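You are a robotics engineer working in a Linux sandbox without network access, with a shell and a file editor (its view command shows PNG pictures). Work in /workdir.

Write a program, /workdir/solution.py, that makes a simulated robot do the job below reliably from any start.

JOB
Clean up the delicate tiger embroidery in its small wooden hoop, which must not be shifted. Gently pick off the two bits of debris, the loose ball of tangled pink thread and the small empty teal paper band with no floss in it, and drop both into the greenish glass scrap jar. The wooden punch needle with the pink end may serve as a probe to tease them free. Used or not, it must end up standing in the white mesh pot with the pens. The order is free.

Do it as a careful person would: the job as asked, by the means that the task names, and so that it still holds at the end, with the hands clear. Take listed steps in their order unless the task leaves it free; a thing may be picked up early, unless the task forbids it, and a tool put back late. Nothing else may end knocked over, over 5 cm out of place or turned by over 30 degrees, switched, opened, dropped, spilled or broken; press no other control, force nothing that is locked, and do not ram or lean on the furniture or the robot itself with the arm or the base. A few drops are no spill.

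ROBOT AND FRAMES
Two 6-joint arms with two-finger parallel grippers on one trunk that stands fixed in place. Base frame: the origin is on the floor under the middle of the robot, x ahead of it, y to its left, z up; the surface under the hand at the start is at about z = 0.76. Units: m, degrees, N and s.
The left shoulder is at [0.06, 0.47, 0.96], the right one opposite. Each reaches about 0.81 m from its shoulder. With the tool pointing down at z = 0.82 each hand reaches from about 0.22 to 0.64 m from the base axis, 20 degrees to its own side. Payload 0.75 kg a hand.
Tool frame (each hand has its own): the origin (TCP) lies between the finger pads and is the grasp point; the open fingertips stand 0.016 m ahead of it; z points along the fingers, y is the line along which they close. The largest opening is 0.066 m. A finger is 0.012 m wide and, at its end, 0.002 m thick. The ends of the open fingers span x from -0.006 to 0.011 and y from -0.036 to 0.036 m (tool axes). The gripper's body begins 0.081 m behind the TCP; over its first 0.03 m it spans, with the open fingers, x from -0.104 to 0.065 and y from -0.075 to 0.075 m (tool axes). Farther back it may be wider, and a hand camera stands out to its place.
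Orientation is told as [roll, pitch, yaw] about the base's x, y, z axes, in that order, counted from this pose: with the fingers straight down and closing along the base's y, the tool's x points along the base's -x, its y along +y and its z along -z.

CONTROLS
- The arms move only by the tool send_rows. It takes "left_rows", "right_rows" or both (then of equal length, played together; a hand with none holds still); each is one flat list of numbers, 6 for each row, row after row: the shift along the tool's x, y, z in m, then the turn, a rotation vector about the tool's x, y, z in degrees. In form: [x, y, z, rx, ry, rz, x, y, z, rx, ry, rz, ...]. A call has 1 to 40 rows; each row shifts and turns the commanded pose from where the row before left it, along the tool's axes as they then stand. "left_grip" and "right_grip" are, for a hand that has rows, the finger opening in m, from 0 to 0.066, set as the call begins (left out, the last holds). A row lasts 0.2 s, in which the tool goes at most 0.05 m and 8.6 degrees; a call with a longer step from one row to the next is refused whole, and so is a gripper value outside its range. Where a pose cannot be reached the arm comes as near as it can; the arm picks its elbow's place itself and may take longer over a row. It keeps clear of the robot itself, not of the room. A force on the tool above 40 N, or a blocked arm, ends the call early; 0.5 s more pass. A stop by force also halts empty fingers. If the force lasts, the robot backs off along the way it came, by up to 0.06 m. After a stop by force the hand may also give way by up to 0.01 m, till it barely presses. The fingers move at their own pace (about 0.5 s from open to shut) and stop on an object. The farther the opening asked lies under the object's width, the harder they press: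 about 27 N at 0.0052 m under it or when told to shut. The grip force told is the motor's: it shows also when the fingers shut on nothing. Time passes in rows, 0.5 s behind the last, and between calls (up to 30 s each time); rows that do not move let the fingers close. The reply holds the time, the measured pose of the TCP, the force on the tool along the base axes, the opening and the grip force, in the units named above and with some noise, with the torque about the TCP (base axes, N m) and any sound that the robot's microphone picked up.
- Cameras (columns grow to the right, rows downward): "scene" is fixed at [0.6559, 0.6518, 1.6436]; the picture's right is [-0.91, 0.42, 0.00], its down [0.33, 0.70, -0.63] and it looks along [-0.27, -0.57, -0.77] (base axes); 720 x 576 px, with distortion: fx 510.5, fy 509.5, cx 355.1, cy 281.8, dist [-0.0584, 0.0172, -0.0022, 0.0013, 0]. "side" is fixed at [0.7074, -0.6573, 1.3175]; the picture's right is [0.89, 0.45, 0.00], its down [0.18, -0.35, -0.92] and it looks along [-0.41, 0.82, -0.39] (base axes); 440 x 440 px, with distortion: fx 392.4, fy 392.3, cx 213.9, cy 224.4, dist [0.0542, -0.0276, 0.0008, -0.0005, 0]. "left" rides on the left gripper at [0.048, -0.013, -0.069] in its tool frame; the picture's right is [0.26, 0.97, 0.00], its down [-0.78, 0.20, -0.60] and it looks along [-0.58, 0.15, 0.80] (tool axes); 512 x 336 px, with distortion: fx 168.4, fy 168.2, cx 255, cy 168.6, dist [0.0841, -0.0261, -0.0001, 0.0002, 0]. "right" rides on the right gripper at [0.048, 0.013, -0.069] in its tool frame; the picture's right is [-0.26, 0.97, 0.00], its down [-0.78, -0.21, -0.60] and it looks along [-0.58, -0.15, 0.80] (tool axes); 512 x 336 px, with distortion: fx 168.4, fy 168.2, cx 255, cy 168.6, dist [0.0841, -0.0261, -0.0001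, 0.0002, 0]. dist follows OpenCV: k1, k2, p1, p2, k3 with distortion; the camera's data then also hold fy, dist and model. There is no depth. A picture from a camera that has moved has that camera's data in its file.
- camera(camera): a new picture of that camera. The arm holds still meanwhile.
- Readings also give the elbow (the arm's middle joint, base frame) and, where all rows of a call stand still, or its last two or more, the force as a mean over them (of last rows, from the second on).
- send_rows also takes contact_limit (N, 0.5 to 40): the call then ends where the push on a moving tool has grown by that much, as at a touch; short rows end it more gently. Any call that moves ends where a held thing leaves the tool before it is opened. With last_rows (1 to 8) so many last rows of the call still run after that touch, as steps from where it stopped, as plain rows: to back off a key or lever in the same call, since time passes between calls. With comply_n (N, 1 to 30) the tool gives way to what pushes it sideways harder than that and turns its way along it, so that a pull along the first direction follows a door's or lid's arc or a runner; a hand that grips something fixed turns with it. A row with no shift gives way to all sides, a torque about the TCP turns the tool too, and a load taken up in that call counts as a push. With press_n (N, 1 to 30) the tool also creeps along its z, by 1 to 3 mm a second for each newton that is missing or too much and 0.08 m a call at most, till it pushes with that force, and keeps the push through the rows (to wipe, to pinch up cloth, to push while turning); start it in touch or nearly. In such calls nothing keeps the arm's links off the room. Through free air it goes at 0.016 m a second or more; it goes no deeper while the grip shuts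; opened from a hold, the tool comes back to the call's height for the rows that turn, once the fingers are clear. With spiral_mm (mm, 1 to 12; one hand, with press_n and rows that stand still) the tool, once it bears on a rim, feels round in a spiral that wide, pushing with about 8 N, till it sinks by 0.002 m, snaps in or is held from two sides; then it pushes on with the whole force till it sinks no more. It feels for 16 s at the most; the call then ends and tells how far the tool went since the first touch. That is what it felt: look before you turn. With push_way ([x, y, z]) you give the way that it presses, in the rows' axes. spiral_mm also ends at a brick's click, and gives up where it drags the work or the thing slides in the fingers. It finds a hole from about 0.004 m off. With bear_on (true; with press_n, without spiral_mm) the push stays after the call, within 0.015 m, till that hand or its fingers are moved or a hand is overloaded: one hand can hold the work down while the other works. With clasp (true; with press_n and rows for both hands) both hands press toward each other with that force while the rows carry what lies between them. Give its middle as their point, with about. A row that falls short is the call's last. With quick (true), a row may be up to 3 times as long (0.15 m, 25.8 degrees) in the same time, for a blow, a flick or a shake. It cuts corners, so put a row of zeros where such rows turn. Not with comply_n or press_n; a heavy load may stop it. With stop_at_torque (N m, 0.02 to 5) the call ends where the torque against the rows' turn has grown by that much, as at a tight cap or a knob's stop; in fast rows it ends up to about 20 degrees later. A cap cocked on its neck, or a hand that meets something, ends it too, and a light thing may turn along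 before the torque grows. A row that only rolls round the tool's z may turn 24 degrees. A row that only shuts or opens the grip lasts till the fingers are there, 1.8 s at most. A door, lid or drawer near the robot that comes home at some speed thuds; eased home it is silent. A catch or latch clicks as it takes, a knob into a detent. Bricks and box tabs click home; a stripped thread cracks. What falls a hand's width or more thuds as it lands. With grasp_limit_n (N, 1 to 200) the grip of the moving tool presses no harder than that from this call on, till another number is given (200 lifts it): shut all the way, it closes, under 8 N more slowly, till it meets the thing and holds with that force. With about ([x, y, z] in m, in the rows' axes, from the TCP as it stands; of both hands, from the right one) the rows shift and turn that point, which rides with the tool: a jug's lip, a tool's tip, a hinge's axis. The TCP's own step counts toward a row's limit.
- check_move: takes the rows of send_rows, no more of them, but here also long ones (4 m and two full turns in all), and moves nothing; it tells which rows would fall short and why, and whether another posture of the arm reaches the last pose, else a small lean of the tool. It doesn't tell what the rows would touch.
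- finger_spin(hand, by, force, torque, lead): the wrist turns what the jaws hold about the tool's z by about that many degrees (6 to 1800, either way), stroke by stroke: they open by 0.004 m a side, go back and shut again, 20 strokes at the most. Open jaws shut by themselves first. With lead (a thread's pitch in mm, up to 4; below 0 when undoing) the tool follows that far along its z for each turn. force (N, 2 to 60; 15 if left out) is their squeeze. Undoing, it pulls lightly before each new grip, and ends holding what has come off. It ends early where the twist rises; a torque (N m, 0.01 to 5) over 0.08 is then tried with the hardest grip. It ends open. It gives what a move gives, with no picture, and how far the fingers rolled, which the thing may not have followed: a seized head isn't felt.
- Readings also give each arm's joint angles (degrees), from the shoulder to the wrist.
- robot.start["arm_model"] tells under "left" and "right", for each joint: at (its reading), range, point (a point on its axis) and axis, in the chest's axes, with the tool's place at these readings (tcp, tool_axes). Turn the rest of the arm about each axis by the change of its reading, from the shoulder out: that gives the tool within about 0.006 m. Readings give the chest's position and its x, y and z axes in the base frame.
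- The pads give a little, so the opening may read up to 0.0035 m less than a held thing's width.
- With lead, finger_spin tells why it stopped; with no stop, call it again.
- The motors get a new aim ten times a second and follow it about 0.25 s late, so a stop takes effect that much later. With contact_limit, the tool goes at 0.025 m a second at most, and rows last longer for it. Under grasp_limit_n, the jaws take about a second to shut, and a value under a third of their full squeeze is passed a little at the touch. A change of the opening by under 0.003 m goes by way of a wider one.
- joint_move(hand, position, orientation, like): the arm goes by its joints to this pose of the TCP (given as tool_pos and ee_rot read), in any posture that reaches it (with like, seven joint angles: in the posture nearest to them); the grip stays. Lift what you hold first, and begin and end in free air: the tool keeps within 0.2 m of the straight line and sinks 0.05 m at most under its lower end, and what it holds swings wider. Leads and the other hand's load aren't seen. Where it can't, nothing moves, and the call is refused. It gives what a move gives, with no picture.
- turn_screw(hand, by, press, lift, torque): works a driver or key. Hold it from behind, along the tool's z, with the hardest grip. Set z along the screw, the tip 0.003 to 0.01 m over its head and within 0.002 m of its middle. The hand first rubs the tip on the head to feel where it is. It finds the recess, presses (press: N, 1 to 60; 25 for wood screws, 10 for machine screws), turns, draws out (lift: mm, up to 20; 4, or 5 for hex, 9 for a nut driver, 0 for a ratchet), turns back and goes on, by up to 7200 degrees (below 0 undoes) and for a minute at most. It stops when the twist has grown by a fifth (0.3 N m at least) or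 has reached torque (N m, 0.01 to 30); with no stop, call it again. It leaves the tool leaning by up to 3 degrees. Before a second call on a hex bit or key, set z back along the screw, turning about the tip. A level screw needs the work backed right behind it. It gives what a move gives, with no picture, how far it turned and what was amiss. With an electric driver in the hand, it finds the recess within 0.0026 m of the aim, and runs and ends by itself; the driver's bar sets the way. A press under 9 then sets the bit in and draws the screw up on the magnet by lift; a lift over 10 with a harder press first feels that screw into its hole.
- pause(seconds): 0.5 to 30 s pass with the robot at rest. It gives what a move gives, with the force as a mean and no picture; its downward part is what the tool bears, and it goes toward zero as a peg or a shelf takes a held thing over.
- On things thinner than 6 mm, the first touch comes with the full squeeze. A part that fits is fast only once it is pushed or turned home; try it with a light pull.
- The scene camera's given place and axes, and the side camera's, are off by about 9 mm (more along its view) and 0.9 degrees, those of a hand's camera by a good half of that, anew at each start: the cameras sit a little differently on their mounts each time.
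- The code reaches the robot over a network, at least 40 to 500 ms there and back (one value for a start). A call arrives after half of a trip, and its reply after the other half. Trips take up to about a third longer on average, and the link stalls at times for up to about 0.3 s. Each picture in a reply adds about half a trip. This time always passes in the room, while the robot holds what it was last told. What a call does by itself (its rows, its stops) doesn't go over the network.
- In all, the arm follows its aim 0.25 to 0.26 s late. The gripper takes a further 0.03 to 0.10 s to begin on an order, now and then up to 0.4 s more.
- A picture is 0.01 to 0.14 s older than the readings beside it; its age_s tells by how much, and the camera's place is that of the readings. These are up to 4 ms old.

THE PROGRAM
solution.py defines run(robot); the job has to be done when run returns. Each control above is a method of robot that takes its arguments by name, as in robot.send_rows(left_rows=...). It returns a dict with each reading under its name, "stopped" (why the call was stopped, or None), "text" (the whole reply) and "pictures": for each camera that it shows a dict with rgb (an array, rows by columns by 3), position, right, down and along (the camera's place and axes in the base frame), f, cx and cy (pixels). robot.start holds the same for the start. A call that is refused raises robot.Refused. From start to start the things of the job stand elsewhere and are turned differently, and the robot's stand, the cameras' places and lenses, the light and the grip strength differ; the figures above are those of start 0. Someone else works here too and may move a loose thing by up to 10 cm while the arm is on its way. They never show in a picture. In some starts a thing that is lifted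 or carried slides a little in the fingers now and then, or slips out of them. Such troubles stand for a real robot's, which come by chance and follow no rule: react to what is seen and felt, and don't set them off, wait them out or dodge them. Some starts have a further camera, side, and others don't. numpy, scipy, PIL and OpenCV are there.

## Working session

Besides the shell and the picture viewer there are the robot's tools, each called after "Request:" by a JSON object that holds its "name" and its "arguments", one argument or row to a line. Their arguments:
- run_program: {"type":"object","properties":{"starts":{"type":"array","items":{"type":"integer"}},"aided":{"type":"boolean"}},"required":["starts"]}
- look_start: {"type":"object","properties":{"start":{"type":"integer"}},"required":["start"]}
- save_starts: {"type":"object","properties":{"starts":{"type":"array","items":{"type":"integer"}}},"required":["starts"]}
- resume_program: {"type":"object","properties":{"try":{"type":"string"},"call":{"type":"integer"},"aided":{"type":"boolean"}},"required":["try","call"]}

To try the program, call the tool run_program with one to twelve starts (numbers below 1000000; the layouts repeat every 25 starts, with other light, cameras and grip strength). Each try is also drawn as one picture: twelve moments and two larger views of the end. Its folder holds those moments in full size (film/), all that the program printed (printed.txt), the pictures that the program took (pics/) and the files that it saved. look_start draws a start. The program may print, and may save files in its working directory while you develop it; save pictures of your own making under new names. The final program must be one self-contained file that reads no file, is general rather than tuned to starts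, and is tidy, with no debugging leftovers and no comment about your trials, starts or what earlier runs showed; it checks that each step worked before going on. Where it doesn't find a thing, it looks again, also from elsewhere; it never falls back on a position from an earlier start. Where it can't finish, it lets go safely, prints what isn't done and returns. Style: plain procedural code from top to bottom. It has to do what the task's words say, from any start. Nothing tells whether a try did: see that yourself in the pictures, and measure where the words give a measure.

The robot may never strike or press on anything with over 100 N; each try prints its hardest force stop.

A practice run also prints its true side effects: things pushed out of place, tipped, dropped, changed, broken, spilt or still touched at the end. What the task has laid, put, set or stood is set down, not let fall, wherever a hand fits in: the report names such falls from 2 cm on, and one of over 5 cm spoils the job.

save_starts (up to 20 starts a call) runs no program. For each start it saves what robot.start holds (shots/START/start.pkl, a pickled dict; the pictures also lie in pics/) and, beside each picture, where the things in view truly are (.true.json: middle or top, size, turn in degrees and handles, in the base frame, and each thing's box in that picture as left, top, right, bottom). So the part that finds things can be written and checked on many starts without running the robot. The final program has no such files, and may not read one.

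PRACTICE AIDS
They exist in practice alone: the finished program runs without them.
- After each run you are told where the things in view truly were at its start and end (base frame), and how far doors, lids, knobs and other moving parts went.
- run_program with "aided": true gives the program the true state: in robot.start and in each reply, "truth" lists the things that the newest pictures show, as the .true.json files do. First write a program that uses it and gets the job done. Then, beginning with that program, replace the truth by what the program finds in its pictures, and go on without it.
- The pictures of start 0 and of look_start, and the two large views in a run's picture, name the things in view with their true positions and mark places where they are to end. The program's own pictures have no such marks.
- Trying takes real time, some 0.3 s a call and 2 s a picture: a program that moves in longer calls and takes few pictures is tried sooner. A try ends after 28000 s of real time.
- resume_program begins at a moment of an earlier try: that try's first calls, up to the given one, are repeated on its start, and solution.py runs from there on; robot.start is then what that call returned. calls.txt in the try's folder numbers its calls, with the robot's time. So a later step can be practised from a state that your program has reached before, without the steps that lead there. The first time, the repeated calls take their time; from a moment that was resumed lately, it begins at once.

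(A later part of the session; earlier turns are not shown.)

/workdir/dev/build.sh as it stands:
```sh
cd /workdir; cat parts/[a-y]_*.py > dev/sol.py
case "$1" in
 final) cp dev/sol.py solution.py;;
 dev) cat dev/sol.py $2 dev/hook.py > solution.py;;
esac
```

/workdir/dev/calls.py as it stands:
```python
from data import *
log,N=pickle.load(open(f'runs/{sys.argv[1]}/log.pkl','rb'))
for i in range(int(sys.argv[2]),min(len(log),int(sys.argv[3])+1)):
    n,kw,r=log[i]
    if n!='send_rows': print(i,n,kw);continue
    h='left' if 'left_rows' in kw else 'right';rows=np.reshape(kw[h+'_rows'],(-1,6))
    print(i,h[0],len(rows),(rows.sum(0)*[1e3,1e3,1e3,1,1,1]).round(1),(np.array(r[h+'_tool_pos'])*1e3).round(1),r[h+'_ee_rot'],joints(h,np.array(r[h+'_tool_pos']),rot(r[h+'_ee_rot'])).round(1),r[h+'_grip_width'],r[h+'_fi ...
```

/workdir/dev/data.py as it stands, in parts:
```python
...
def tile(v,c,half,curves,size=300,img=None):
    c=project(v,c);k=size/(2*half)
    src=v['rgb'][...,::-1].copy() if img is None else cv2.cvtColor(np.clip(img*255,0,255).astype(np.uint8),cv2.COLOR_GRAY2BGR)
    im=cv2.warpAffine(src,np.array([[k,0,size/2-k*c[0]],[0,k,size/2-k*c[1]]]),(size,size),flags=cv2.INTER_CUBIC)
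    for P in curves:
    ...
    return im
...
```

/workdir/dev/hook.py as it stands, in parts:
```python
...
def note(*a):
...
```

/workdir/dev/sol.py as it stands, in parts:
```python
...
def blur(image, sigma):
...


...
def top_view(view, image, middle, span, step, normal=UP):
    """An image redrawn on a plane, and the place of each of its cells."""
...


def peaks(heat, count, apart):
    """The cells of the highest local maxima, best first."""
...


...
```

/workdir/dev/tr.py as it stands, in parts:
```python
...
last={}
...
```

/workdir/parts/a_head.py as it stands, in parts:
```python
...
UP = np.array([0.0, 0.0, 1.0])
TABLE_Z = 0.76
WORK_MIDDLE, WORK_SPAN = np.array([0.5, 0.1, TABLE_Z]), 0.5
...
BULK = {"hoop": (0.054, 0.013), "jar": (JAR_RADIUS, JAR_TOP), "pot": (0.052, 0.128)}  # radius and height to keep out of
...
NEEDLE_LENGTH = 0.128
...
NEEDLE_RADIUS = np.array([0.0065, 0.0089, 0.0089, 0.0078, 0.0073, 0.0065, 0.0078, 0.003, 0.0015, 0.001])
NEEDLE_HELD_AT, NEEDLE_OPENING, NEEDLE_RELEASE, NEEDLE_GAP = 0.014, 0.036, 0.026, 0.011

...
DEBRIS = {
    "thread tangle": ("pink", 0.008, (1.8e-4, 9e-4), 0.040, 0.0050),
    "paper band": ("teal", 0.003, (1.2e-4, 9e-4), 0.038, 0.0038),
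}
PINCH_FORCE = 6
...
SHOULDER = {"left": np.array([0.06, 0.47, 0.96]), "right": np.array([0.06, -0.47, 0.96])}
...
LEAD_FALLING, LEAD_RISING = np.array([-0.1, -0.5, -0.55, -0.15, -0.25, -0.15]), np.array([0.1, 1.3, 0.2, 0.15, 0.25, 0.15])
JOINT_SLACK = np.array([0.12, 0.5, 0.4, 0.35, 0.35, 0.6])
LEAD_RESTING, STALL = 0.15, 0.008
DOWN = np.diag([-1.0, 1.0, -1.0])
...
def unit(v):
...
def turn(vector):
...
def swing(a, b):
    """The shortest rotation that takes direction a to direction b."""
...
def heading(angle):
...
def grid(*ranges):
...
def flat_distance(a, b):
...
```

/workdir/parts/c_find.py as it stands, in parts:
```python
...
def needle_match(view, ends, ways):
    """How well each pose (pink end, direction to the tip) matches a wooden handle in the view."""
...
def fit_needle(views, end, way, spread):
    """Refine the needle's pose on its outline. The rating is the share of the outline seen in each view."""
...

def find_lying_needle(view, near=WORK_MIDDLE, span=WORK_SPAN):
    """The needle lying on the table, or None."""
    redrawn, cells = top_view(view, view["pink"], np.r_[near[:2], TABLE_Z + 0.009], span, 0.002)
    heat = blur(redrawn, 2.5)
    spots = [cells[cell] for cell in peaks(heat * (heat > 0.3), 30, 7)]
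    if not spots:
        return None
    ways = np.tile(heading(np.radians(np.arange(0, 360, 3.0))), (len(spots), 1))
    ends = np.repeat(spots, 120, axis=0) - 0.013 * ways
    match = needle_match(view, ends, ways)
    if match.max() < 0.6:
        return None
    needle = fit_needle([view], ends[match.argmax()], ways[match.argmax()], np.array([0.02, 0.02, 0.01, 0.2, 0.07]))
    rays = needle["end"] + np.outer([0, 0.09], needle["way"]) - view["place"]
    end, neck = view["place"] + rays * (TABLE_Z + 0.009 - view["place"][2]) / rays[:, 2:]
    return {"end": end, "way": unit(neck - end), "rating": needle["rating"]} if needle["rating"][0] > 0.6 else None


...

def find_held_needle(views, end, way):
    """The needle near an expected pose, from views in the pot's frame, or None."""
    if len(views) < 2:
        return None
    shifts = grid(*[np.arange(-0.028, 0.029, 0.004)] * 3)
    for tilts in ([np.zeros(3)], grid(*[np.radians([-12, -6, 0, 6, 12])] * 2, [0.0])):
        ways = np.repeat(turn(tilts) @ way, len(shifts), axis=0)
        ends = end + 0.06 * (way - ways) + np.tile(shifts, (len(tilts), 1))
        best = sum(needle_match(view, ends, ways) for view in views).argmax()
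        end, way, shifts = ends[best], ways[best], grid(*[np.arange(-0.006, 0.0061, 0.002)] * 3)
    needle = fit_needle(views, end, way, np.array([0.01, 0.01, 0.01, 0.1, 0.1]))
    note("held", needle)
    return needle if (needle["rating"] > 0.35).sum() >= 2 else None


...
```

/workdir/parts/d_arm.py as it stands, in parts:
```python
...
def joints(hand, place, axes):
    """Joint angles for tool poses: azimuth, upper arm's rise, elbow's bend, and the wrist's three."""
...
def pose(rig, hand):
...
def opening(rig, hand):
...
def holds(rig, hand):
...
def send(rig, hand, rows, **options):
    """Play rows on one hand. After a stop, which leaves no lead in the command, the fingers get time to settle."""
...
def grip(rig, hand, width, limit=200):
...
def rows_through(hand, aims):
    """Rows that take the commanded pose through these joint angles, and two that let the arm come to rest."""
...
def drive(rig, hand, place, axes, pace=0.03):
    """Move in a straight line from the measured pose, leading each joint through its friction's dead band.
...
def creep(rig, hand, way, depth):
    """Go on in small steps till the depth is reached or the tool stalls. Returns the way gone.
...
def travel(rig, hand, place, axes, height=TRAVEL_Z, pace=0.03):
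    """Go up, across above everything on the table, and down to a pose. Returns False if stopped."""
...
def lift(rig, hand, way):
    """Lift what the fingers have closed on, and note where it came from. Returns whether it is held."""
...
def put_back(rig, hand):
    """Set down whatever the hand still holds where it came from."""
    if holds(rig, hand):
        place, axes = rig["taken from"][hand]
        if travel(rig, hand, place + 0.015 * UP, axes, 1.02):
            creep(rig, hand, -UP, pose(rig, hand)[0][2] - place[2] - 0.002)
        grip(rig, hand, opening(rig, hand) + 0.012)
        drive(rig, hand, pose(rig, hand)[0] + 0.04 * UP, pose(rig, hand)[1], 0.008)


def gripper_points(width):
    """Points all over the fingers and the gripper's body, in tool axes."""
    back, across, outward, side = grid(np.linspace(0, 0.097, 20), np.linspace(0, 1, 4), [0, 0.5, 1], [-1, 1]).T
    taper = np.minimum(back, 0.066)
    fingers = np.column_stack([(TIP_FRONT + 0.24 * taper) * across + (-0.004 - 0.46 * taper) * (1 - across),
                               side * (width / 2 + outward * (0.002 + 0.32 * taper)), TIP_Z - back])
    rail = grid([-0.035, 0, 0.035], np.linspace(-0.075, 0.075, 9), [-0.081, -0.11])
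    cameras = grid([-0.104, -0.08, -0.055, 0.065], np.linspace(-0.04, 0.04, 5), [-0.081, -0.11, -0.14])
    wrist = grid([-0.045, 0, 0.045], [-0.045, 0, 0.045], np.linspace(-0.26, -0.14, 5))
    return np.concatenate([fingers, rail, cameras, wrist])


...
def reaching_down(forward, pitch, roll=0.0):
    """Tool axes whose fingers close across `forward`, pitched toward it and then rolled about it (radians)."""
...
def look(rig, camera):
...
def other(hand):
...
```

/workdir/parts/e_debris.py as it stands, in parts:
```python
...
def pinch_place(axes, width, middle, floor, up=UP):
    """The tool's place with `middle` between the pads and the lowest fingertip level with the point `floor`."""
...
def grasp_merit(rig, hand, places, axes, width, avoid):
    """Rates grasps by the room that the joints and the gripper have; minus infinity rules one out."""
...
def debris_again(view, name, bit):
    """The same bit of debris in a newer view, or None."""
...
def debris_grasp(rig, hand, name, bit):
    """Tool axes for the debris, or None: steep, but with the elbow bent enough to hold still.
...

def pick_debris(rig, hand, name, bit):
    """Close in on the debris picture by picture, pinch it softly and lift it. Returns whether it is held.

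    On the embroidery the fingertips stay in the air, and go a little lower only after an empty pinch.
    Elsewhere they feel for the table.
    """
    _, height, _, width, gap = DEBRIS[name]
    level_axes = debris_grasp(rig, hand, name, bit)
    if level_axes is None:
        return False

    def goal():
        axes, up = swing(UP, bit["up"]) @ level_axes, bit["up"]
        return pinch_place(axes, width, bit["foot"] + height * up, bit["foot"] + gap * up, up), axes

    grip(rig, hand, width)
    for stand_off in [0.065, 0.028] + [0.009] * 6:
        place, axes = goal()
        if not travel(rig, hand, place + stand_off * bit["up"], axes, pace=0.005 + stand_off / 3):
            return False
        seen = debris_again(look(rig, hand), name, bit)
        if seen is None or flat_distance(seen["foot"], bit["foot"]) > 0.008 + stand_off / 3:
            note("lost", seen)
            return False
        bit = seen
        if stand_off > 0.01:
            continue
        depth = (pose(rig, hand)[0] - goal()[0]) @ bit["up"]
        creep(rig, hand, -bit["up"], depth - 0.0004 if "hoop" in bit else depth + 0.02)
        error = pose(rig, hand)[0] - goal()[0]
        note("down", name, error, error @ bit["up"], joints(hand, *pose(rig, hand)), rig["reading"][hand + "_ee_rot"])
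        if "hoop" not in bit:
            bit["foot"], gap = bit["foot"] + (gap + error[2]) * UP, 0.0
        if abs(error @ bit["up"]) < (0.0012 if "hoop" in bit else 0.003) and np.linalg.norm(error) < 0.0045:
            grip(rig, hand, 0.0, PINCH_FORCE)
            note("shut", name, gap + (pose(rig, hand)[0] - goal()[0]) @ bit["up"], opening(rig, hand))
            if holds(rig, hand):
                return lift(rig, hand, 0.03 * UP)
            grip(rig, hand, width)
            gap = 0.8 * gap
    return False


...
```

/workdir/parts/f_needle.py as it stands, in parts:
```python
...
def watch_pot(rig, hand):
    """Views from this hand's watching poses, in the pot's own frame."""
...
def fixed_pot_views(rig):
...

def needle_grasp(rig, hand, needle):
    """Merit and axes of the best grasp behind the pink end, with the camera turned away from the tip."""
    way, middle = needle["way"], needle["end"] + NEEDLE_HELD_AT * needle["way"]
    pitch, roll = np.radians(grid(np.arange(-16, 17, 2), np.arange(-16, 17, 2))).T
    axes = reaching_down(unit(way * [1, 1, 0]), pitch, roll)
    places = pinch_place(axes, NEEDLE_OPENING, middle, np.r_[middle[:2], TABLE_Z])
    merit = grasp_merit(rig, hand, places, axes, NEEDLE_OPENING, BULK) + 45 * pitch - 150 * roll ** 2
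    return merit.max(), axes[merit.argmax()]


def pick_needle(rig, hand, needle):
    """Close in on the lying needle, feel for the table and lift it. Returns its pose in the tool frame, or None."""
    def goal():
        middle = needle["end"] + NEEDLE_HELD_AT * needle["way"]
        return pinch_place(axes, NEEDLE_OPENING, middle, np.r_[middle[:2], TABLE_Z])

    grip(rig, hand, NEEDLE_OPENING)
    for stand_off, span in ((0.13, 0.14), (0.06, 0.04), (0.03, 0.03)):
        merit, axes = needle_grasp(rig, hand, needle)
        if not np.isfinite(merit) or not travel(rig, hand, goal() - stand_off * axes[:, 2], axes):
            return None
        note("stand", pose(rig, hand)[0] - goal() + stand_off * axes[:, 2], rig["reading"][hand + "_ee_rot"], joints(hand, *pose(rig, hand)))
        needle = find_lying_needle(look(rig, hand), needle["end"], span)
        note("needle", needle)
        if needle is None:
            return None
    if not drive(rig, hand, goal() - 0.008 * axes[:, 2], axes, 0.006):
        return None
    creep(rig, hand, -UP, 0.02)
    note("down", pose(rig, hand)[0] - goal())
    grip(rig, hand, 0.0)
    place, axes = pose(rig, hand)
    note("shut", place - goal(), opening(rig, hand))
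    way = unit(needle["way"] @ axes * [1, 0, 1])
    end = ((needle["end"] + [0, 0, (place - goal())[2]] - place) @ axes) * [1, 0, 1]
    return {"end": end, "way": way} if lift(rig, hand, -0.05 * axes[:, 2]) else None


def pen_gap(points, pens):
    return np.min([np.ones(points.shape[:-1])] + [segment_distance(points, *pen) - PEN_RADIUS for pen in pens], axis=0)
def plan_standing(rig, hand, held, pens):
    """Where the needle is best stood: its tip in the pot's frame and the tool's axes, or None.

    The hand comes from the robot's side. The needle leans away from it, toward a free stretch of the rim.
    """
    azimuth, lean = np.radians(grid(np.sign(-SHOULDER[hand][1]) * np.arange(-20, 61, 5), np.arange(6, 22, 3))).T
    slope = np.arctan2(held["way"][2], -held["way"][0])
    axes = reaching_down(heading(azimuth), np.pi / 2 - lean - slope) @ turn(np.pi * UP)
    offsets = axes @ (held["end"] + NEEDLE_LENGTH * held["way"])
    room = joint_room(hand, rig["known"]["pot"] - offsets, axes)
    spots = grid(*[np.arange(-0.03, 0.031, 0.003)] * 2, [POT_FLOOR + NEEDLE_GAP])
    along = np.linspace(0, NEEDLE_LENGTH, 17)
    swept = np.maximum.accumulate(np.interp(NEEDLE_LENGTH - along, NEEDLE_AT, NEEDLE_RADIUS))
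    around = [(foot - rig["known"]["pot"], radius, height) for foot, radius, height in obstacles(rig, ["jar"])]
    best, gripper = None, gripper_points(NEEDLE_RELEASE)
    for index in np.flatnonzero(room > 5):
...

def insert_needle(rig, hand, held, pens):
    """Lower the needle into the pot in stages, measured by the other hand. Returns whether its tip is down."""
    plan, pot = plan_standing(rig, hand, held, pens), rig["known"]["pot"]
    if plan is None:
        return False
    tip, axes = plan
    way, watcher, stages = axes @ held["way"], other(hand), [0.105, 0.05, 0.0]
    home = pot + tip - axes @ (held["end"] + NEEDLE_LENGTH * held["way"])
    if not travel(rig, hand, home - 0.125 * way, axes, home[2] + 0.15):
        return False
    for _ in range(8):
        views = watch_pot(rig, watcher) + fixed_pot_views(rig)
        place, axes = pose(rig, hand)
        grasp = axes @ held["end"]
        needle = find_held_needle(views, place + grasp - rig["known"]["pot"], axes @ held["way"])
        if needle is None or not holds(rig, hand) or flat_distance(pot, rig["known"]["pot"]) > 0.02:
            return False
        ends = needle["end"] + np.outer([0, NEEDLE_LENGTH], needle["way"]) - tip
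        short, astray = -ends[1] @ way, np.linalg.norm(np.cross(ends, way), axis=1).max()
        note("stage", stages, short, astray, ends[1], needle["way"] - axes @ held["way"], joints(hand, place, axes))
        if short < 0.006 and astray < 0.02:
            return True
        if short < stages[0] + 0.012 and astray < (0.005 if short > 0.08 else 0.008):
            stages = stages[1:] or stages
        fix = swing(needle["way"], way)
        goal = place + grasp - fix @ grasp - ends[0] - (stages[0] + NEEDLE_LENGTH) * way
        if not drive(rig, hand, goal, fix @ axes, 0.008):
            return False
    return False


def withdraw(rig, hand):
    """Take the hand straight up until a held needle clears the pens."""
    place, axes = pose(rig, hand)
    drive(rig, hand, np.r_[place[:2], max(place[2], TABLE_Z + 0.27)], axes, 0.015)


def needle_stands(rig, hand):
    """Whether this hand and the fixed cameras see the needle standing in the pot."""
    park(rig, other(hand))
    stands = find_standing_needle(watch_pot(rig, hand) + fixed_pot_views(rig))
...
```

```bash
cd /workdir && cp -r parts dev/parts_v1 && python3 - <<'E'
import re
def sub(f,a,b,n=1):
    s=open(f).read(); assert s.count(a)>=1,(f,a); open(f,'w').write(s.replace(a,b) if n==0 else s.replace(a,b,n))
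def func(f,name,new):
    s=open(f).read(); m=re.search(r'^def %s\(.*?(?=^def |^# ----|\Z)'%name,s,re.S|re.M); assert m,name
    open(f,'w').write(s[:m.start()]+new.strip('\n')+('\n\n\n' if new.strip() else '')+s[m.end():])
open('dev/ed.py','w').write('''import re
def sub(f,a,b,n=1):
    f='parts/'+f; s=open(f).read(); assert s.count(a)>=1,(f,a); open(f,'w').write(s.replace(a,b) if n==0 else s.replace(a,b,n))
def func(f,name,new):
    f='parts/'+f; s=open(f).read(); m=re.search(r'^def %s\\(.*?(?=^def |^# ----|\\Z)'%name,s,re.S|re.M); assert m,name
    open(f,'w').write(s[:m.start()]+new.strip('\\n')+('\\n\\n\\n' if new.strip() else '')+s[m.end():])
''')
A,C,D,E_,F='parts/a_head.py','parts/c_find.py','parts/d_arm.py','parts/e_debris.py','parts/f_needle.py'
sub(A,"LEAD_RESTING, STALL = 0.15, 0.008","LEAD_RESTING, STALL = (LEAD_FALLING + LEAD_RISING) / 2, 0.007")
sub(A,"0.014, 0.036, 0.026, 0.011","0.011, 0.036, 0.026, 0.010")
sub(A,"0.040, 0.0050","0.040, 0.0055")
sub(A,"0.038, 0.0038","0.038, 0.0034")
func(D,'creep','''
def shift_lead(rig, hand, lead):
    """Change by how much the joints' commands run ahead of them. Returns False if that was stopped."""
    angles = joints(hand, *pose(rig, hand))
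    rows, rig["lead"][hand] = rows_through(hand, [angles + rig["lead"][hand], angles + lead]), lead
    return send(rig, hand, rows[:-1])


def settle(rig, hand):
    """Ease all joints but the shoulder, so that it alone moves in the next descent."""
    shift_lead(rig, hand, np.where(SHOULDER_JOINT, rig["lead"][hand], LEAD_RESTING))


def sinking(hand, place):
    """The way that the tool goes from this place, for each unit of height, when the shoulder lowers it."""
    arm = place - SHOULDER[hand]
    return np.r_[arm[:2] * arm[2] / (arm[:2] @ arm[:2]), -1]


def sink(rig, hand, depth):
    """Lower the tool by the shoulder in small steps, till the depth is reached or the tool stalls on something.

    The command is then eased, so that the tool neither presses nor sinks on.
    """
    start = here = pose(rig, hand)[0]
    per_degree = np.radians(flat_distance(start, SHOULDER[hand]))
    slack = (rig["lead"][hand] - LEAD_FALLING) @ SHOULDER_JOINT * per_degree
    while here[2] - start[2] + depth > 0.0005 and slack > -STALL:
        step = np.clip(0.5 * (here[2] - start[2] + depth), 0.0006, 0.003) + np.clip(0.4 * slack, 0, 0.004)
        if not shift_lead(rig, hand, rig["lead"][hand] - SHOULDER_JOINT * step / per_degree):
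            return
        gone, here = here[2] - pose(rig, hand)[0][2], pose(rig, hand)[0]
        slack = 0.0 if gone > 0.6 * step else slack - step + gone
        rig["lead"][hand] = np.where(SHOULDER_JOINT, LEAD_FALLING + slack / per_degree, rig["lead"][hand])
    shift_lead(rig, hand, LEAD_RESTING)
''')
sub(A,"JOINT_SLACK = np.array([0.12, 0.5, 0.4, 0.35, 0.35, 0.6])","JOINT_SLACK, SHOULDER_JOINT = np.array([0.12, 0.5, 0.4, 0.35, 0.35, 0.6]), np.array([0, 1, 0, 0, 0, 0])")
sub(D,'''        if travel(rig, hand, place + 0.015 * UP, axes, 1.02):
            creep(rig, hand, -UP, pose(rig, hand)[0][2] - place[2] - 0.002)''','''        if travel(rig, hand, place - 0.012 * sinking(hand, place), axes, 1.02):
            sink(rig, hand, pose(rig, hand)[0][2] - place[2] - 0.002)''')
sub(D,'''    cameras = grid([-0.104, -0.08, -0.055, 0.065], np.linspace(-0.04, 0.04, 5), [-0.081, -0.11, -0.14])''',
'''    housing = grid([-0.104, -0.08, -0.055, 0.065], np.linspace(-0.04, 0.04, 5), [-0.081, -0.11, -0.14])
    camera = grid([0.03, 0.065], np.linspace(-0.03, 0.03, 4), [-0.062])''')
sub(D,"[fingers, rail, cameras, wrist]","[fingers, rail, housing, camera, wrist]")

func(E_,'pick_debris','''
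def pick_debris(rig, hand, name, bit):
    """Close in on the debris picture by picture, pinch it softly and lift it. Returns whether it is held.

    On the embroidery the fingertips stay in the air, and go a little lower only after an empty pinch.
    Elsewhere they feel for the table.
    """
    _, height, _, width, gap = DEBRIS[name]
    level_axes = debris_grasp(rig, hand, name, bit)
    if level_axes is None:
        return False

    def goal():
        axes, up = swing(UP, bit["up"]) @ level_axes, bit["up"]
        return pinch_place(axes, width, bit["foot"] + height * up, bit["foot"] + gap * up, up), axes

    grip(rig, hand, width)
    for stand_off in (0.065, 0.028, 0.009, 0.018, 0.009, 0.018, 0.009):
        place, axes = goal()
        if not travel(rig, hand, place - stand_off * sinking(hand, place), axes, pace=0.005 + stand_off / 3):
            return False
        settle(rig, hand)
        seen = debris_again(look(rig, hand), name, bit)
        if seen is None or flat_distance(seen["foot"], bit["foot"]) > 0.008 + stand_off / 3:
            note("lost", seen)
            return False
        bit = seen
        offset = swing(bit["up"], UP) @ (pose(rig, hand)[0] - goal()[0])
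        note("off", stand_off, offset[2], offset + offset[2] * sinking(hand, place))
        if stand_off < 0.01 and offset[2] > -0.001 and np.linalg.norm(offset + offset[2] * sinking(hand, place)) < 0.004:
            break
    else:
        return False
    level = pose(rig, hand)[0][2] - offset[2]
    for lower in (0.0, 0.3 * gap, 0.5 * gap) if "hoop" in bit else (0.03,):
        sink(rig, hand, pose(rig, hand)[0][2] - level + lower)
        note("down", name, gap + pose(rig, hand)[0][2] - level, pose(rig, hand)[0] - goal()[0], joints(hand, *pose(rig, hand)))
        grip(rig, hand, 0.0, PINCH_FORCE)
        note("shut", name, gap + pose(rig, hand)[0][2] - level, opening(rig, hand))
        if holds(rig, hand):
            return lift(rig, hand, 0.03 * UP)
        grip(rig, hand, width)
    return False
''')

func(C,'find_lying_needle','''
def find_lying_needle(view, near=WORK_MIDDLE, span=WORK_SPAN, least=0.6):
    """The needle lying on the table, or None. Its distance is told by its size in a close view only."""
    redrawn, cells = top_view(view, view["pink"], np.r_[near[:2], TABLE_Z + 0.009], span, 0.002)
    heat = blur(redrawn, 2.5)
    spots = [cells[cell] for cell in peaks(heat * (heat > 0.3), 30, 7)]
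    if not spots:
        return None
    ways = np.tile(heading(np.radians(np.arange(0, 360, 3.0))), (len(spots), 1))
    ends = np.repeat(spots, 120, axis=0) - 0.013 * ways
    match = needle_match(view, ends, ways)
    needle = fit_needle([view], ends[match.argmax()], ways[match.argmax()], np.array([0.02, 0.02, 0.01, 0.2, 0.07]))
    note("lying", match.max(), needle)
    if min(match.max(), needle["rating"][0]) < least:
        return None
    rays = needle["end"] + np.outer([0, 0.09], needle["way"]) - view["place"]
    end, neck = view["place"] + rays * (TABLE_Z + 0.009 - view["place"][2]) / rays[:, 2:]
    return needle if np.linalg.norm(rays[0]) < 0.18 else {"end": end, "way": unit(neck - end)}
''')
func(C,'find_held_needle','''
def find_held_needle(views, end, way, span):
    """The needle within a span of an expected pose, from views in the pot's frame, or None."""
    if len(views) < 2:
        return None
    shifts = grid(*[np.linspace(-span, span, 15)] * 3)
    for tilts in ([np.zeros(3)], grid(*[np.linspace(-7, 7, 5) * span] * 2, [0.0])):
        ways = np.repeat(turn(tilts) @ way, len(shifts), axis=0)
        ends = end + 0.06 * (way - ways) + np.tile(shifts, (len(tilts), 1))
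        best = sum(needle_match(view, ends, ways) for view in views).argmax()
        end, way, shifts = ends[best], ways[best], grid(*[np.linspace(-0.2, 0.2, 7) * span] * 3)
    needle = fit_needle(views, end, way, np.array([0.01, 0.01, 0.01, 0.1, 0.1]))
    note("held", needle)
    return needle if (needle["rating"] > 0.35).sum() >= 2 else None
''')
func(F,'needle_grasp','''
def needle_pinch(needle, axes):
    """The tool's place for a grasp on the pink end with the fingertips down on the table."""
    middle = needle["end"] + NEEDLE_HELD_AT * needle["way"]
    return pinch_place(axes, NEEDLE_OPENING, middle, middle - NEEDLE_RADIUS.max() * UP)


def needle_grasp(rig, hand, needle):
    """Merit and axes of the best grasp. The fingers' slim side faces the tip, as it will the pot's rim."""
    pitch, roll = np.radians(grid(np.arange(-16, 17, 2), np.arange(-16, 17, 2))).T
    axes = reaching_down(-unit(needle["way"] * [1, 1, 0]), pitch, roll)
    merit = grasp_merit(rig, hand, needle_pinch(needle, axes), axes, NEEDLE_OPENING, BULK) - 45 * pitch - 150 * roll ** 2
    return merit.max(), axes[merit.argmax()]
''')
func(F,'pick_needle','''
def pick_needle(rig, hand, needle):
    """Close in on the lying needle, feel for the table and lift it. Returns its pose in the tool frame, or None."""
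    grip(rig, hand, NEEDLE_OPENING)
    for stand_off in (0.13, 0.06, 0.028, 0.008, 0.02, 0.008, 0.02, 0.008):
        if stand_off > 0.02:
            merit, axes = needle_grasp(rig, hand, needle)
        place = needle_pinch(needle, axes)
        back = -axes[:, 2] + 0.4 * axes[:, 0] if stand_off > 0.03 else -sinking(hand, place)
        if not np.isfinite(merit) or not travel(rig, hand, place + stand_off * back, axes, pace=0.005 + stand_off / 3):
            return None
        settle(rig, hand)
        needle = find_lying_needle(look(rig, hand), needle["end"], 0.025 + stand_off, 0.35)
        if needle is None:
            return None
        offset = pose(rig, hand)[0] - needle_pinch(needle, pose(rig, hand)[1])
        note("off", stand_off, offset[2], offset + offset[2] * sinking(hand, place), rig["reading"][hand + "_ee_rot"], joints(hand, *pose(rig, hand)))
        if stand_off < 0.01 and np.linalg.norm(offset + offset[2] * sinking(hand, place)) < 0.003:
            break
    else:
        return None
    sink(rig, hand, offset[2] + 0.004)
    note("down", pose(rig, hand)[0] - needle_pinch(needle, pose(rig, hand)[1]))
    grip(rig, hand, 0.0)
    place, axes = pose(rig, hand)
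    note("shut", place - needle_pinch(needle, axes), opening(rig, hand))
    held = {"end": (needle["end"] - place) @ axes * [1, 0, 1], "way": unit(needle["way"] @ axes * [1, 0, 1])}
    return held if lift(rig, hand, 0.05 * UP) else None
''')
sub(F,'''np.arctan2(held["way"][2], -held["way"][0])''','''np.arctan2(held["way"][2], held["way"][0])''')
sub(F,''' - lean - slope) @ turn(np.pi * UP)''',''' - lean - slope)''')
func(F,'insert_needle','''
def insert_needle(rig, hand, held, pens):
    """Lower the needle into the pot in stages, measured by the other hand. Returns whether its tip is down.

    The last stretch, on which the mesh hides the needle, goes by the arm's readings.
    """
    plan, pot = plan_standing(rig, hand, held, pens), rig["known"]["pot"]
    if plan is None:
        return False
    tip, axes = plan
    way, span = axes @ held["way"], 0.028

    def goal(short):
        fixed = swing(axes @ held["way"], way) @ axes
        return pot + tip - (short + NEEDLE_LENGTH) * way - fixed @ held["end"], fixed

    if not travel(rig, hand, *goal(0.125), goal(0.125)[0][2] + 0.025):
        return False
    stages = [0.125, 0.105, 0.05]
    for _ in range(8):
        views = watch_pot(rig, other(hand)) + fixed_pot_views(rig)
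        place, axes = pose(rig, hand)
        needle = find_held_needle(views, place + axes @ held["end"] - pot, axes @ held["way"], span)
        if needle is None or not holds(rig, hand) or flat_distance(pot, rig["known"]["pot"]) > 0.02:
            return False
        note("drift", needle["end"] - (place + axes @ held["end"] - pot), needle["way"] - axes @ held["way"])
        held, span = {"end": (pot + needle["end"] - place) @ axes, "way": needle["way"] @ axes}, 0.01
        ends = needle["end"] + np.outer([0, NEEDLE_LENGTH], needle["way"]) - tip
        short, astray = -ends[1] @ way, np.linalg.norm(np.cross(ends, way), axis=1).max()
        note("stage", stages, short, astray, ends[1], joints(hand, place, axes))
        if stages[0] > 0.11 or astray < 0.005:
            stages = stages[1:]
        if not stages:
            break
        if not drive(rig, hand, *goal(stages[0]), 0.008):
            return False
    else:
        return False
    place, axes = goal(0.0)
    for height in (0.025, 0.008):
        if not drive(rig, hand, *(goal(height) if height > 0.01 else (place - height * sinking(hand, place), axes)), 0.006):
            return False
    settle(rig, hand)
    sink(rig, hand, pose(rig, hand)[0][2] - place[2])
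    note("in", pose(rig, hand)[0] - place, Rotation.from_matrix(pose(rig, hand)[1] @ axes.T).as_rotvec(degrees=True))
    return holds(rig, hand) and np.linalg.norm(pose(rig, hand)[0] - place) < 0.012
''')
E
grep -n creep parts/*.py; sh dev/build.sh dev; python3 -c "import solution"
```

```text
(no output)
```

Request:
{"name": "run_program", "arguments": {
  "starts": [4,6],
  "aided": true
}}

```text
start 4: the program ran to its end; ended at 476 s after 320 calls; force stops 1, the hardest at 40 N; side effects: thread was pushed out of place; picture: runs/025_start4/film.png
truly, at the start (base frame, m): thread tangle middle [0.654, 0.37, 0.781], turned 67.0 degrees; scrap jar middle [0.434, 0.245, 0.803], turned 135.0 degrees; empty skein band middle [0.646, 0.329, 0.775], turned -90.0 degrees; punch needle middle [0.414, 0.02, 0.769], turned -90.0 degrees; pen pot middle [0.35, -0.1, 0.809], turned -90.0 degrees; tiger embroidery hoop middle [0.664, 0.351, 0.767], turned -90.0 degrees; pen middle [0.343, -0.09, 0.823], turned 71.0 degrees; pen middle [0.35, -0.107, 0.823], turned -109.0 degrees; thread tangle middle [0.43, 0.228, 0.772], turned 135.0 degrees; thread tangle middle [0.422, 0.257, 0.772], turned 135.0 degrees; practice hoop middle [0.59, -0.048, 0.765], turned -70.0 degrees; floss cone middle [0.565, -0.22, 0.824], turned -90.0 degrees
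truly, at the end (base frame, m): thread tangle middle [0.454, 0.242, 0.776], turned 91.0 degrees; scrap jar middle [0.434, 0.245, 0.803], turned 135.0 degrees; empty skein band middle [0.676, 0.342, 0.763], turned -92.0 degrees; punch needle middle [0.372, -0.11, 0.828], turned -99.0 degrees; pen pot middle [0.35, -0.1, 0.809], turned -90.0 degrees; tiger embroidery hoop middle [0.616, 0.408, 0.769], turned -100.0 degrees; winder crank middle [0.534, -0.43, 0.823], turned to 0.0 degrees (shut 0.0, open 360.0); thread tangle middle [0.422, 0.257, 0.772], turned 135.0 degrees; winder chuck middle [0.565, -0.33, 0.806], turned to 0.0 degrees (shut 0.0, open 360.0); thread tangle middle [0.43, 0.228, 0.772], turned 135.0 degrees; parked thread middle [0.6, 0.447, 0.777]; parked thread middle [0.607, 0.456, 0.781]; parked thread middle [0.604, 0.454, 0.777]; linen cloth middle [0.603, 0.425, 0.764]; floss cone middle [0.565, -0.22, 0.824], turned -90.0 degrees; pen middle [0.35, -0.107, 0.823], turned -109.0 degrees
truly, parts that move: winder crank turns from 0 (shut) to 360 (open) degrees: 0 at the start, 0 to 0 on the way, 0 at the end; winder chuck turns from 0 (shut) to 360 (open) degrees: 0 at the start, 0 to 0 on the way, 0 at the end; hoop thumb screw turns from -360 (shut) to 360 (open) degrees: -0 at the start, -0 to -0 on the way, -0 at the end; practice hoop screw turns from -360 (shut) to 0 (open) degrees: 0 at the start, 0 to 0 on the way, 0 at the end
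  STOP 37 stopped in row 5 (left hand): the force on the tool passed its limit at 40 N (the readings are from after the 
Not done: the paper band is not in the scrap jar.

start 6: the program ran to its end; ended at 332 s after 185 calls; force stops 0; side effects: none; picture: runs/025_start6/film.png
truly, at the start (base frame, m): thread tangle middle [0.654, 0.37, 0.781], turned 67.0 degrees; scrap jar middle [0.306, 0.171, 0.803], turned 68.0 degrees; empty skein band middle [0.646, 0.329, 0.775], turned -90.0 degrees; punch needle middle [0.414, 0.02, 0.769], turned -90.0 degrees; pen pot middle [0.35, -0.1, 0.809], turned -90.0 degrees; tiger embroidery hoop middle [0.664, 0.351, 0.767], turned -90.0 degrees; pen middle [0.343, -0.09, 0.823], turned 71.0 degrees; pen middle [0.35, -0.107, 0.823], turned -109.0 degrees; thread tangle middle [0.289, 0.169, 0.772], turned 68.0 degrees; thread tangle middle [0.312, 0.187, 0.772], turned 68.0 degrees; linen cloth middle [0.636, 0.384, 0.764]; practice hoop middle [0.59, -0.048, 0.765], turned -70.0 degrees; floss cone middle [0.565, -0.22, 0.824], turned -90.0 degrees; hoop thumb screw middle [0.721, 0.375, 0.769], turned to -0.0 degrees (shut -360.0, open 360.0); butter floss skein middle [0.692, 0.504, 0.766], turned -90.0 degrees
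truly, at the end (base frame, m): thread tangle middle [0.322, 0.158, 0.775], turned 88.0 degrees; scrap jar middle [0.306, 0.171, 0.803], turned 68.0 degrees; empty skein band middle [0.306, 0.16, 0.769], turned -85.0 degrees; punch needle middle [0.371, -0.108, 0.827], turned -123.0 degrees; pen pot middle [0.35, -0.1, 0.809], turned -90.0 degrees; tiger embroidery hoop middle [0.664, 0.353, 0.767], turned -90.0 degrees; winder crank middle [0.534, -0.43, 0.823], turned to 0.0 degrees (shut 0.0, open 360.0); winder chuck middle [0.565, -0.33, 0.806], turned to 0.0 degrees (shut 0.0, open 360.0); thread tangle middle [0.313, 0.188, 0.772], turned 67.0 degrees; thread tangle middle [0.289, 0.169, 0.772], turned 68.0 degrees; floss cone middle [0.565, -0.22, 0.824], turned -90.0 degrees; pen middle [0.35, -0.107, 0.823], turned -109.0 degrees; linen cloth middle [0.636, 0.385, 0.764]; pen middle [0.343, -0.09, 0.823], turned 71.0 degrees
truly, parts that move: hoop thumb screw turns from -360 (shut) to 360 (open) degrees: -0 at the start, -0 to -0 on the way, 0 at the end; winder crank turns from 0 (shut) to 360 (open) degrees: 0 at the start, 0 to 0 on the way, 0 at the end; winder chuck turns from 0 (shut) to 360 (open) degrees: 0 at the start, 0 to 0 on the way, 0 at the end; practice hoop screw turns from -360 (shut) to 0 (open) degrees: 0 at the start, 0 to 0 on the way, 0 at the end
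Done.
```

```bash
cd /workdir && cat runs/025_start4/notes.txt | cut -c1-260 | head -70; python3 dev/calls.py 025_start4 5 45; python3 dev/tr.py 025_start4 0 60 "tiger embroidery hoop,empty skein band"
```

```text
17 off 0.065 0.06196 [0.0012 0.0044 0]
20 off 0.028 0.02422 [0.0007 0.0009 0]
23 off 0.009 0.008453 [0 0.0013 0]
34 down thread tangle 0.005753 [0.0003 0.0009 0.0002] [-10.07 23.92 41.97 1.433 61.25 -0.4594]
35 shut thread tangle 0.005753 0.019
45 jar [0.0001 0.0012 0.003] 0.6643
50 in jar thread tangle 129 0.8595 [-0.0466 0.0159 0.2492]
60 in jar paper band 0 0.8658 [-0.0447 0.0132 0.2506]
62 in jar paper band 0 0.7717 [-0.0106 -0.003 0.2485]
65 candidate {foot:[0.7722 0.4228 0.76] way:[0.8526 0.5226 0] up:[0 0 1] area:0.0005606} True
65 candidate {foot:[0.8265 0.3519 0.76] way:[-0.5241 0.8517 0] up:[0 0 1] area:0.0003344} False
78 in jar paper band 0 0.8595 [-0.0472 0.0154 0.2506]
80 in jar paper band 0 0.7889 [-0.0098 -0.0031 0.248]
83 candidate {foot:[0.8898 0.2588 0.76] way:[0.9701 0.2425 0] up:[0 0 1] area:0.0006909} False
97 in jar paper band 0 0.8367 [-0.046 0.0149 0.2495]
99 in jar paper band 0 0.8051 [-0.0112 -0.0034 0.2464]
102 candidate {foot:[0.8919 0.2581 0.76] way:[0.9701 0.2425 0] up:[0 0 1] area:0.0007216} False
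116 in jar paper band 0 0.8233 [-0.0468 0.0138 0.2509]
118 in jar paper band 0 0.7833 [-0.0092 -0.0009 0.249]
121 candidate {foot:[0.8921 0.258 0.76] way:[0.9728 0.2316 0] up:[0 0 1] area:0.000728} False
135 in jar paper band 0 0.8468 [-0.0459 0.0157 0.2498]
137 in jar paper band 0 0.7777 [-0.0081 -0.0016 0.2478]
140 candidate {foot:[0.8921 0.2578 0.76] way:[0.9728 0.2316 0] up:[0 0 1] area:0.000736} False
154 in jar paper band 0 0.8339 [-0.0465 0.014 0.2504]
156 in jar paper band 0 0.7601 [-0.0096 -0.0027 0.2485]
159 candidate {foot:[0.8915 0.2578 0.76] way:[0.9671 0.2545 0] up:[0 0 1] area:0.0007293} False
173 in jar paper band 0 0.8273 [-0.0467 0.0141 0.2493]
175 in jar paper band 0 0.7999 [-0.01 -0.0039 0.2475]
178 candidate {foot:[0.8917 0.2581 0.76] way:[0.9728 0.2316 0] up:[0 0 1] area:0.0007203} False
192 in jar paper band 0 0.8532 [-0.0465 0.0147 0.2504]
194 in jar paper band 0 0.7698 [-0.0115 -0.0026 0.2481]
197 candidate {foot:[0.8919 0.2579 0.76] way:[0.9751 0.2216 0] up:[0 0 1] area:0.0007338} False
211 in jar paper band 0 0.8819 [-0.0459 0.0144 0.2513]
213 in jar paper band 0 0.8276 [-0.0092 -0.002 0.2496]
216 candidate {foot:[0.8916 0.2577 0.76] way:[0.9734 0.229 0] up:[0 0 1] area:0.0007402} False
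230 in jar paper band 0 0.832 [-0.0473 0.0148 0.2508]
232 in jar paper band 0 0.7828 [-0.0106 -0.0021 0.2489]
235 candidate {foot:[0.8916 0.2579 0.76] way:[0.9728 0.2316 0] up:[0 0 1] area:0.0007398} False
242 lying 1.2 {end:[0.4715 0.0271 0.7487] way:[-1 0.003 0.0079] rating:[0.9714]}
248 pens (([-0.0176 -0.0261 0.006] [0.0051 0.0483 0.1248]) ([0.0158 0.0273 0.006] [-0.0181 -0.0452 0.1233]))
249 hand left {end:[0.4755 0.0114 0.769] way:[-1 0.009 0]} [16.54 10.78]
254 lying 1.2 {end:[0.4805 0.0242 0.7621] way:[-0.9977 -0.0082 0.0677] rating:[0.9857]}
254 off 0.13 0.1201 [-0.0864 0.0371 0] [-9.6 -3.5 0.8] [-50.29 41.95 55.01 -3.599 67.31 -49.68]
257 lying 1.2 {end:[0.4792 0.0228 0.7641] way:[-0.9976 -0.0068 0.0688] rating:[0.9]}
257 off 0.06 0.06395 [-0.0429 0.0237 0] [-8.1 -2.1 0.9] [-47.55 30.5 45.67 -4.117 67.43 -46.97]
260 lying 0.7714 {end:[0.4834 0.0217 0.7691] way:[-0.9999 -0.0145 -0.0091] rating:[0.4143]}
260 off 0.028 0.0246 [-0.0022 -0.0006 0] [-8.2 -4.1 1] [-46.52 18.28 28.75 -2.679 70.74 -46.54]
263 lying 0.7714 {end:[0.4822 0.0216 0.7688] way:[-0.9999 -0.0125 0.0015] rating:[0.4429]}
263 off 0.008 0.004793 [0.001 0.0006 0] [-7.9 -3.6 0.9] [-46.23 17.95 31.99 -2.968 67.75 -45.96]
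274 down [0.0011 0.0012 -0.0014]
275 shut [0.0015 0.0016 -0.0014] 0.0171
276 in hand {end:[-0.0066 -0 0.0092] way:[0.9983 -0 -0.0575]}
276 plan (0.006135 [0.015 -0.006 0.012] 0.003887 0.005777 [-15 6] 9.597)
285 held {end:[0.0477 -0.01 0.2649] way:[-0.0987 -0.0039 -0.9951] rating:[0.6714 0.8143 0.8429]}
285 drift [0.0065 0.0021 -0.0049] [-0.0054 -0.025 0.0003]
285 stage [0.125 0.105 0.05] 0.127 0.007506 [0.02 -0.0045 0.1255] [-75.91 31.37 48.43 97 61.4 -108.5]
292 held {end:[0.0383 -0.0132 0.2445] way:[-0.0948 0.0391 -0.9947] rating:[0.7143 0.8857 0.5714 0.8714]}
292 drift [-0.0002 -0.0021 -0] [0.008 0.0127 -0.0004]
292 stage [0.105 0.05] 0.1058 0.0009428 [0.0112 -0.0022 0.1052] [-76.89 30.05 49.48 97.06 62.62 -109]
299 held {end:[0.0351 -0.0093 0.1895] way:[-0.1048 0.0189 -0.9943] rating:[0.8143 0.8143 0.7571]}
299 drift [0.001 0.0008 -0.0002] [-0.0075 -0.0108 0.0005]
299 stage [0.05] 0.05063 0.002582 [0.0067 -0.0009 0.0502] [-77.28 25.61 52.08 100.3 64.21 -117.3]
309 in [0.0005 -0.0012 0] [0.4836 0.0947 0.1313]
319 standing 0.6235 [0.032 0.012 0.002] [0.0806 0.2417 -0.967]
5 camera {'camera': 'scene'}
6 camera {'camera': 'scene'}
7 camera {'camera': 'side'}
8 l 2 [0. 0. 0. 0. 0. 0.] [ 319.1  469.9 1051.2] [-0.4, -0.5, 0.0] [  0.3  98.  100.2  -0.4  87.3   0.3] 0.0663 0.0 
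9 l 15 [-293.1  -86.2  136.9    1.3  -12.9   11.9] [617.1 355.6 953. ] [0.1, -13.9, -11.8] [-11.6  43.6  48.1   0.1  71.6   0.2] 0.0663 0.1 
10 l 5 [12.1 -0.2 36.3  0.  -0.7 -0. ] [615.1 355.2 916.6] [-0.2, -15.0, -11.9] [-11.6  43.6  55.4  -0.3  63.2   0.4] 0.0663 0.1 
11 camera {'camera': 'left'}
12 l 2 [0. 0. 0. 0. 0. 0.] [614.6 355.4 914.2] [-0.2, -14.9, -11.9] [-11.6  43.6  55.8  -0.3  62.9   0.5] 0.0401 0.0 
13 l 5 [-19.4  -0.4 -65.    0.   -2.1   0.1] [614.4 355.1 959.8] [-0.2, -14.6, -11.9] [-11.6  44.9  49.2  -0.3  71.1   0.4] 0.0401 0.1 
14 l 10 [-31.6  27.   30.6  -2.1   5.1  -1.7] [658.8 371.9 961.4] [1.6, -11.7, -10.5] [-9.8 28.4 18.5  1.5 88.1  0.7] 0.0401 0.1 
15 l 7 [  9.1  -3.4 107.6   0.1   0.6   0.4] [672.7 369.5 858.4] [1.6, -11.7, -10.8] [-9.8 23.1 28.1  1.5 73.3  0.6] 0.0401 0.0 
16 l 2 [-1.  -1.5 -1.9  0.2 -0.1 -0.1] [672.1 369.7 856. ] [1.6, -11.2, -10.7] [-9.8 22.6 27.5  1.5 73.9  0.5] 0.0401 0.2 
17 camera {'camera': 'left'}
18 l 9 [11.  -4.8 14.5  0.3 -2.2 -0.5] [659.5 368.6 815.8] [1.2, -11.2, -10.2] [-10.   24.4  38.8   1.3  64.4  -0.3] 0.0401 0.0 
19 l 2 [-1.3  1.1 -1.8 -0.  -0.1  0. ] [660.  368.5 818.2] [1.2, -11.2, -10.2] [-10.   24.4  38.4   1.3  64.9  -0.3] 0.0401 0.1 
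20 camera {'camera': 'left'}
21 l 6 [ 9.3 -0.9 15.6 -0.1  0.1  0.1] [655.6 369.  802.6] [1.2, -11.3, -10.3] [-10.   24.6  41.7   1.3  61.6  -0.3] 0.0401 0.0 
22 l 2 [-1.4  0.1 -1.7 -0.  -0.1 -0. ] [655.6 368.9 802.8] [1.2, -11.4, -10.3] [-10.   24.7  41.9   1.3  61.4  -0.3] 0.0401 0.1 
23 camera {'camera': 'left'}
24 l 2 [ 3.2 -0.1  6.5  0.   0.7  0. ] [654.4 369.  802.4] [1.2, -11.1, -10.3] [-10.   24.7  42.    1.3  61.6  -0.3] 0.0401 0.0 
25 l 2 [ 3.2 -0.1  6.5  0.   0.7  0. ] [655.5 368.7 802.5] [1.2, -11.4, -10.3] [-10.   24.6  41.9   1.3  61.3  -0.4] 0.0401 0.1 
26 l 2 [ 2.3 -0.1  4.7  0.   0.5  0. ] [654.7 368.6 803. ] [1.1, -11.1, -10.2] [-10.   24.6  41.8   1.2  61.8  -0.4] 0.0401 0.1 
27 l 2 [ 1.4 -0.1  2.8  0.   0.3  0. ] [654.9 368.5 803.2] [1.1, -11.1, -10.3] [-10.   24.6  41.6   1.2  61.9  -0.3] 0.0401 0.0 
28 l 2 [ 1.4 -0.1  2.8  0.   0.3  0. ] [655.6 368.4 802.3] [1.1, -11.3, -10.3] [-10.   24.5  41.7   1.2  61.5  -0.3] 0.0401 0.0 
29 l 2 [ 1.4 -0.1  2.8  0.   0.3  0. ] [654.7 369.2 798.1] [1.3, -11.0, -10.4] [-10.   24.2  41.8   1.4  61.4  -0.3] 0.0401 0.1 
30 l 2 [ 0.9 -0.   1.7  0.   0.2  0. ] [654.6 369.2 797.8] [1.3, -11.0, -10.4] [-10.   24.2  41.9   1.4  61.3  -0.3] 0.0401 0.0 
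31 l 2 [ 0.8 -0.   1.6  0.   0.2  0. ] [653.8 369.  796.2] [1.2, -10.8, -10.3] [-10.   24.1  41.9   1.3  61.3  -0.4] 0.0401 0.0 
32 l 2 [ 0.4 -0.   0.9  0.   0.1  0. ] [653.6 368.9 794.9] [1.2, -10.7, -10.3] [-10.   23.9  41.9   1.3  61.3  -0.4] 0.0401 0.1 
33 l 2 [ 0.3 -0.   0.6  0.   0.1  0. ] [653.6 368.9 794.7] [1.2, -10.7, -10.3] [-10.   23.9  41.9   1.3  61.3  -0.4] 0.0401 0.0 
34 l 2 [-4.4  0.2 -9.2 -0.  -0.9 -0. ] [653.5 369.1 794.6] [1.3, -10.7, -10.3] [-10.1  23.9  42.    1.4  61.3  -0.5] 0.0401 0.1 
35 l 2 [0. 0. 0. 0. 0. 0.] [652.8 368.5 794.6] [1.0, -10.5, -10.1] [-10.   23.9  41.9   1.1  61.5  -0.5] 0.019 3.5 
36 l 8 [-10.9   0.7 -40.2  -0.   -1.   -0. ] [651.1 369.4 816.9] [1.2, -9.8, -10.2] [-10.1  25.6  40.7   1.3  65.1  -0.4] 0.0178 4.0 
37 l 9 [ -18.9    2.6 -122.6    0.     1.8    0.2] [653.8 368.7 876.4] [1.2, -10.6, -10.1] [-10.1  29.   35.7   1.3  72.7  -0.4] 0.0178 3.6 stopped in row 5 (left hand): the force on the tool passed its limit at 40 N (the readings are from after the stop); the commanded pose is now the measured one
38 pause {'seconds': 1.0}
39 l 7 [-16.5   1.6 -80.9   0.    0.2  -0. ] [653.9 368.2 953.8] [1.1, -10.0, -9.8] [-10.1  27.7  18.5   1.2  89.2  -0.3] 0.017 3.8 
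40 l 16 [ 163.2 -192.5  -38.8    3.6    8.8   21.4] [432.  244.1 960.2] [0.2, 0.0, -31.6] [-31.4  62.   75.5   0.2  76.5   0.2] 0.017 4.3 
41 camera {'camera': 'left'}
42 l 6 [-4.9  7.5 74.7  0.2  1.3 -1.3] [438.6 248.6 899.7] [0.0, -0.2, -30.4] [-30.3  57.9  81.3  -0.   66.4   0.1] 0.017 4.0 
43 camera {'camera': 'left'}
44 l 5 [-1.1 -4.3 38.  -0.   0.2  0.5] [438.6 246.1 863.1] [0.0, -0.3, -30.4] [-30.6  54.7  83.9   0.   60.5  -0.2] 0.017 3.6 
45 camera {'camera': 'left'}
0 ('empty skein band', [646, 329, 775], -90.0, 0) ('tiger embroidery hoop', [664, 351, 767], -90.0, 0)
41 ('empty skein band', [676, 342, 763], -92.0, 0) ('tiger embroidery hoop', [616, 408, 769], -100.0, 3)
```

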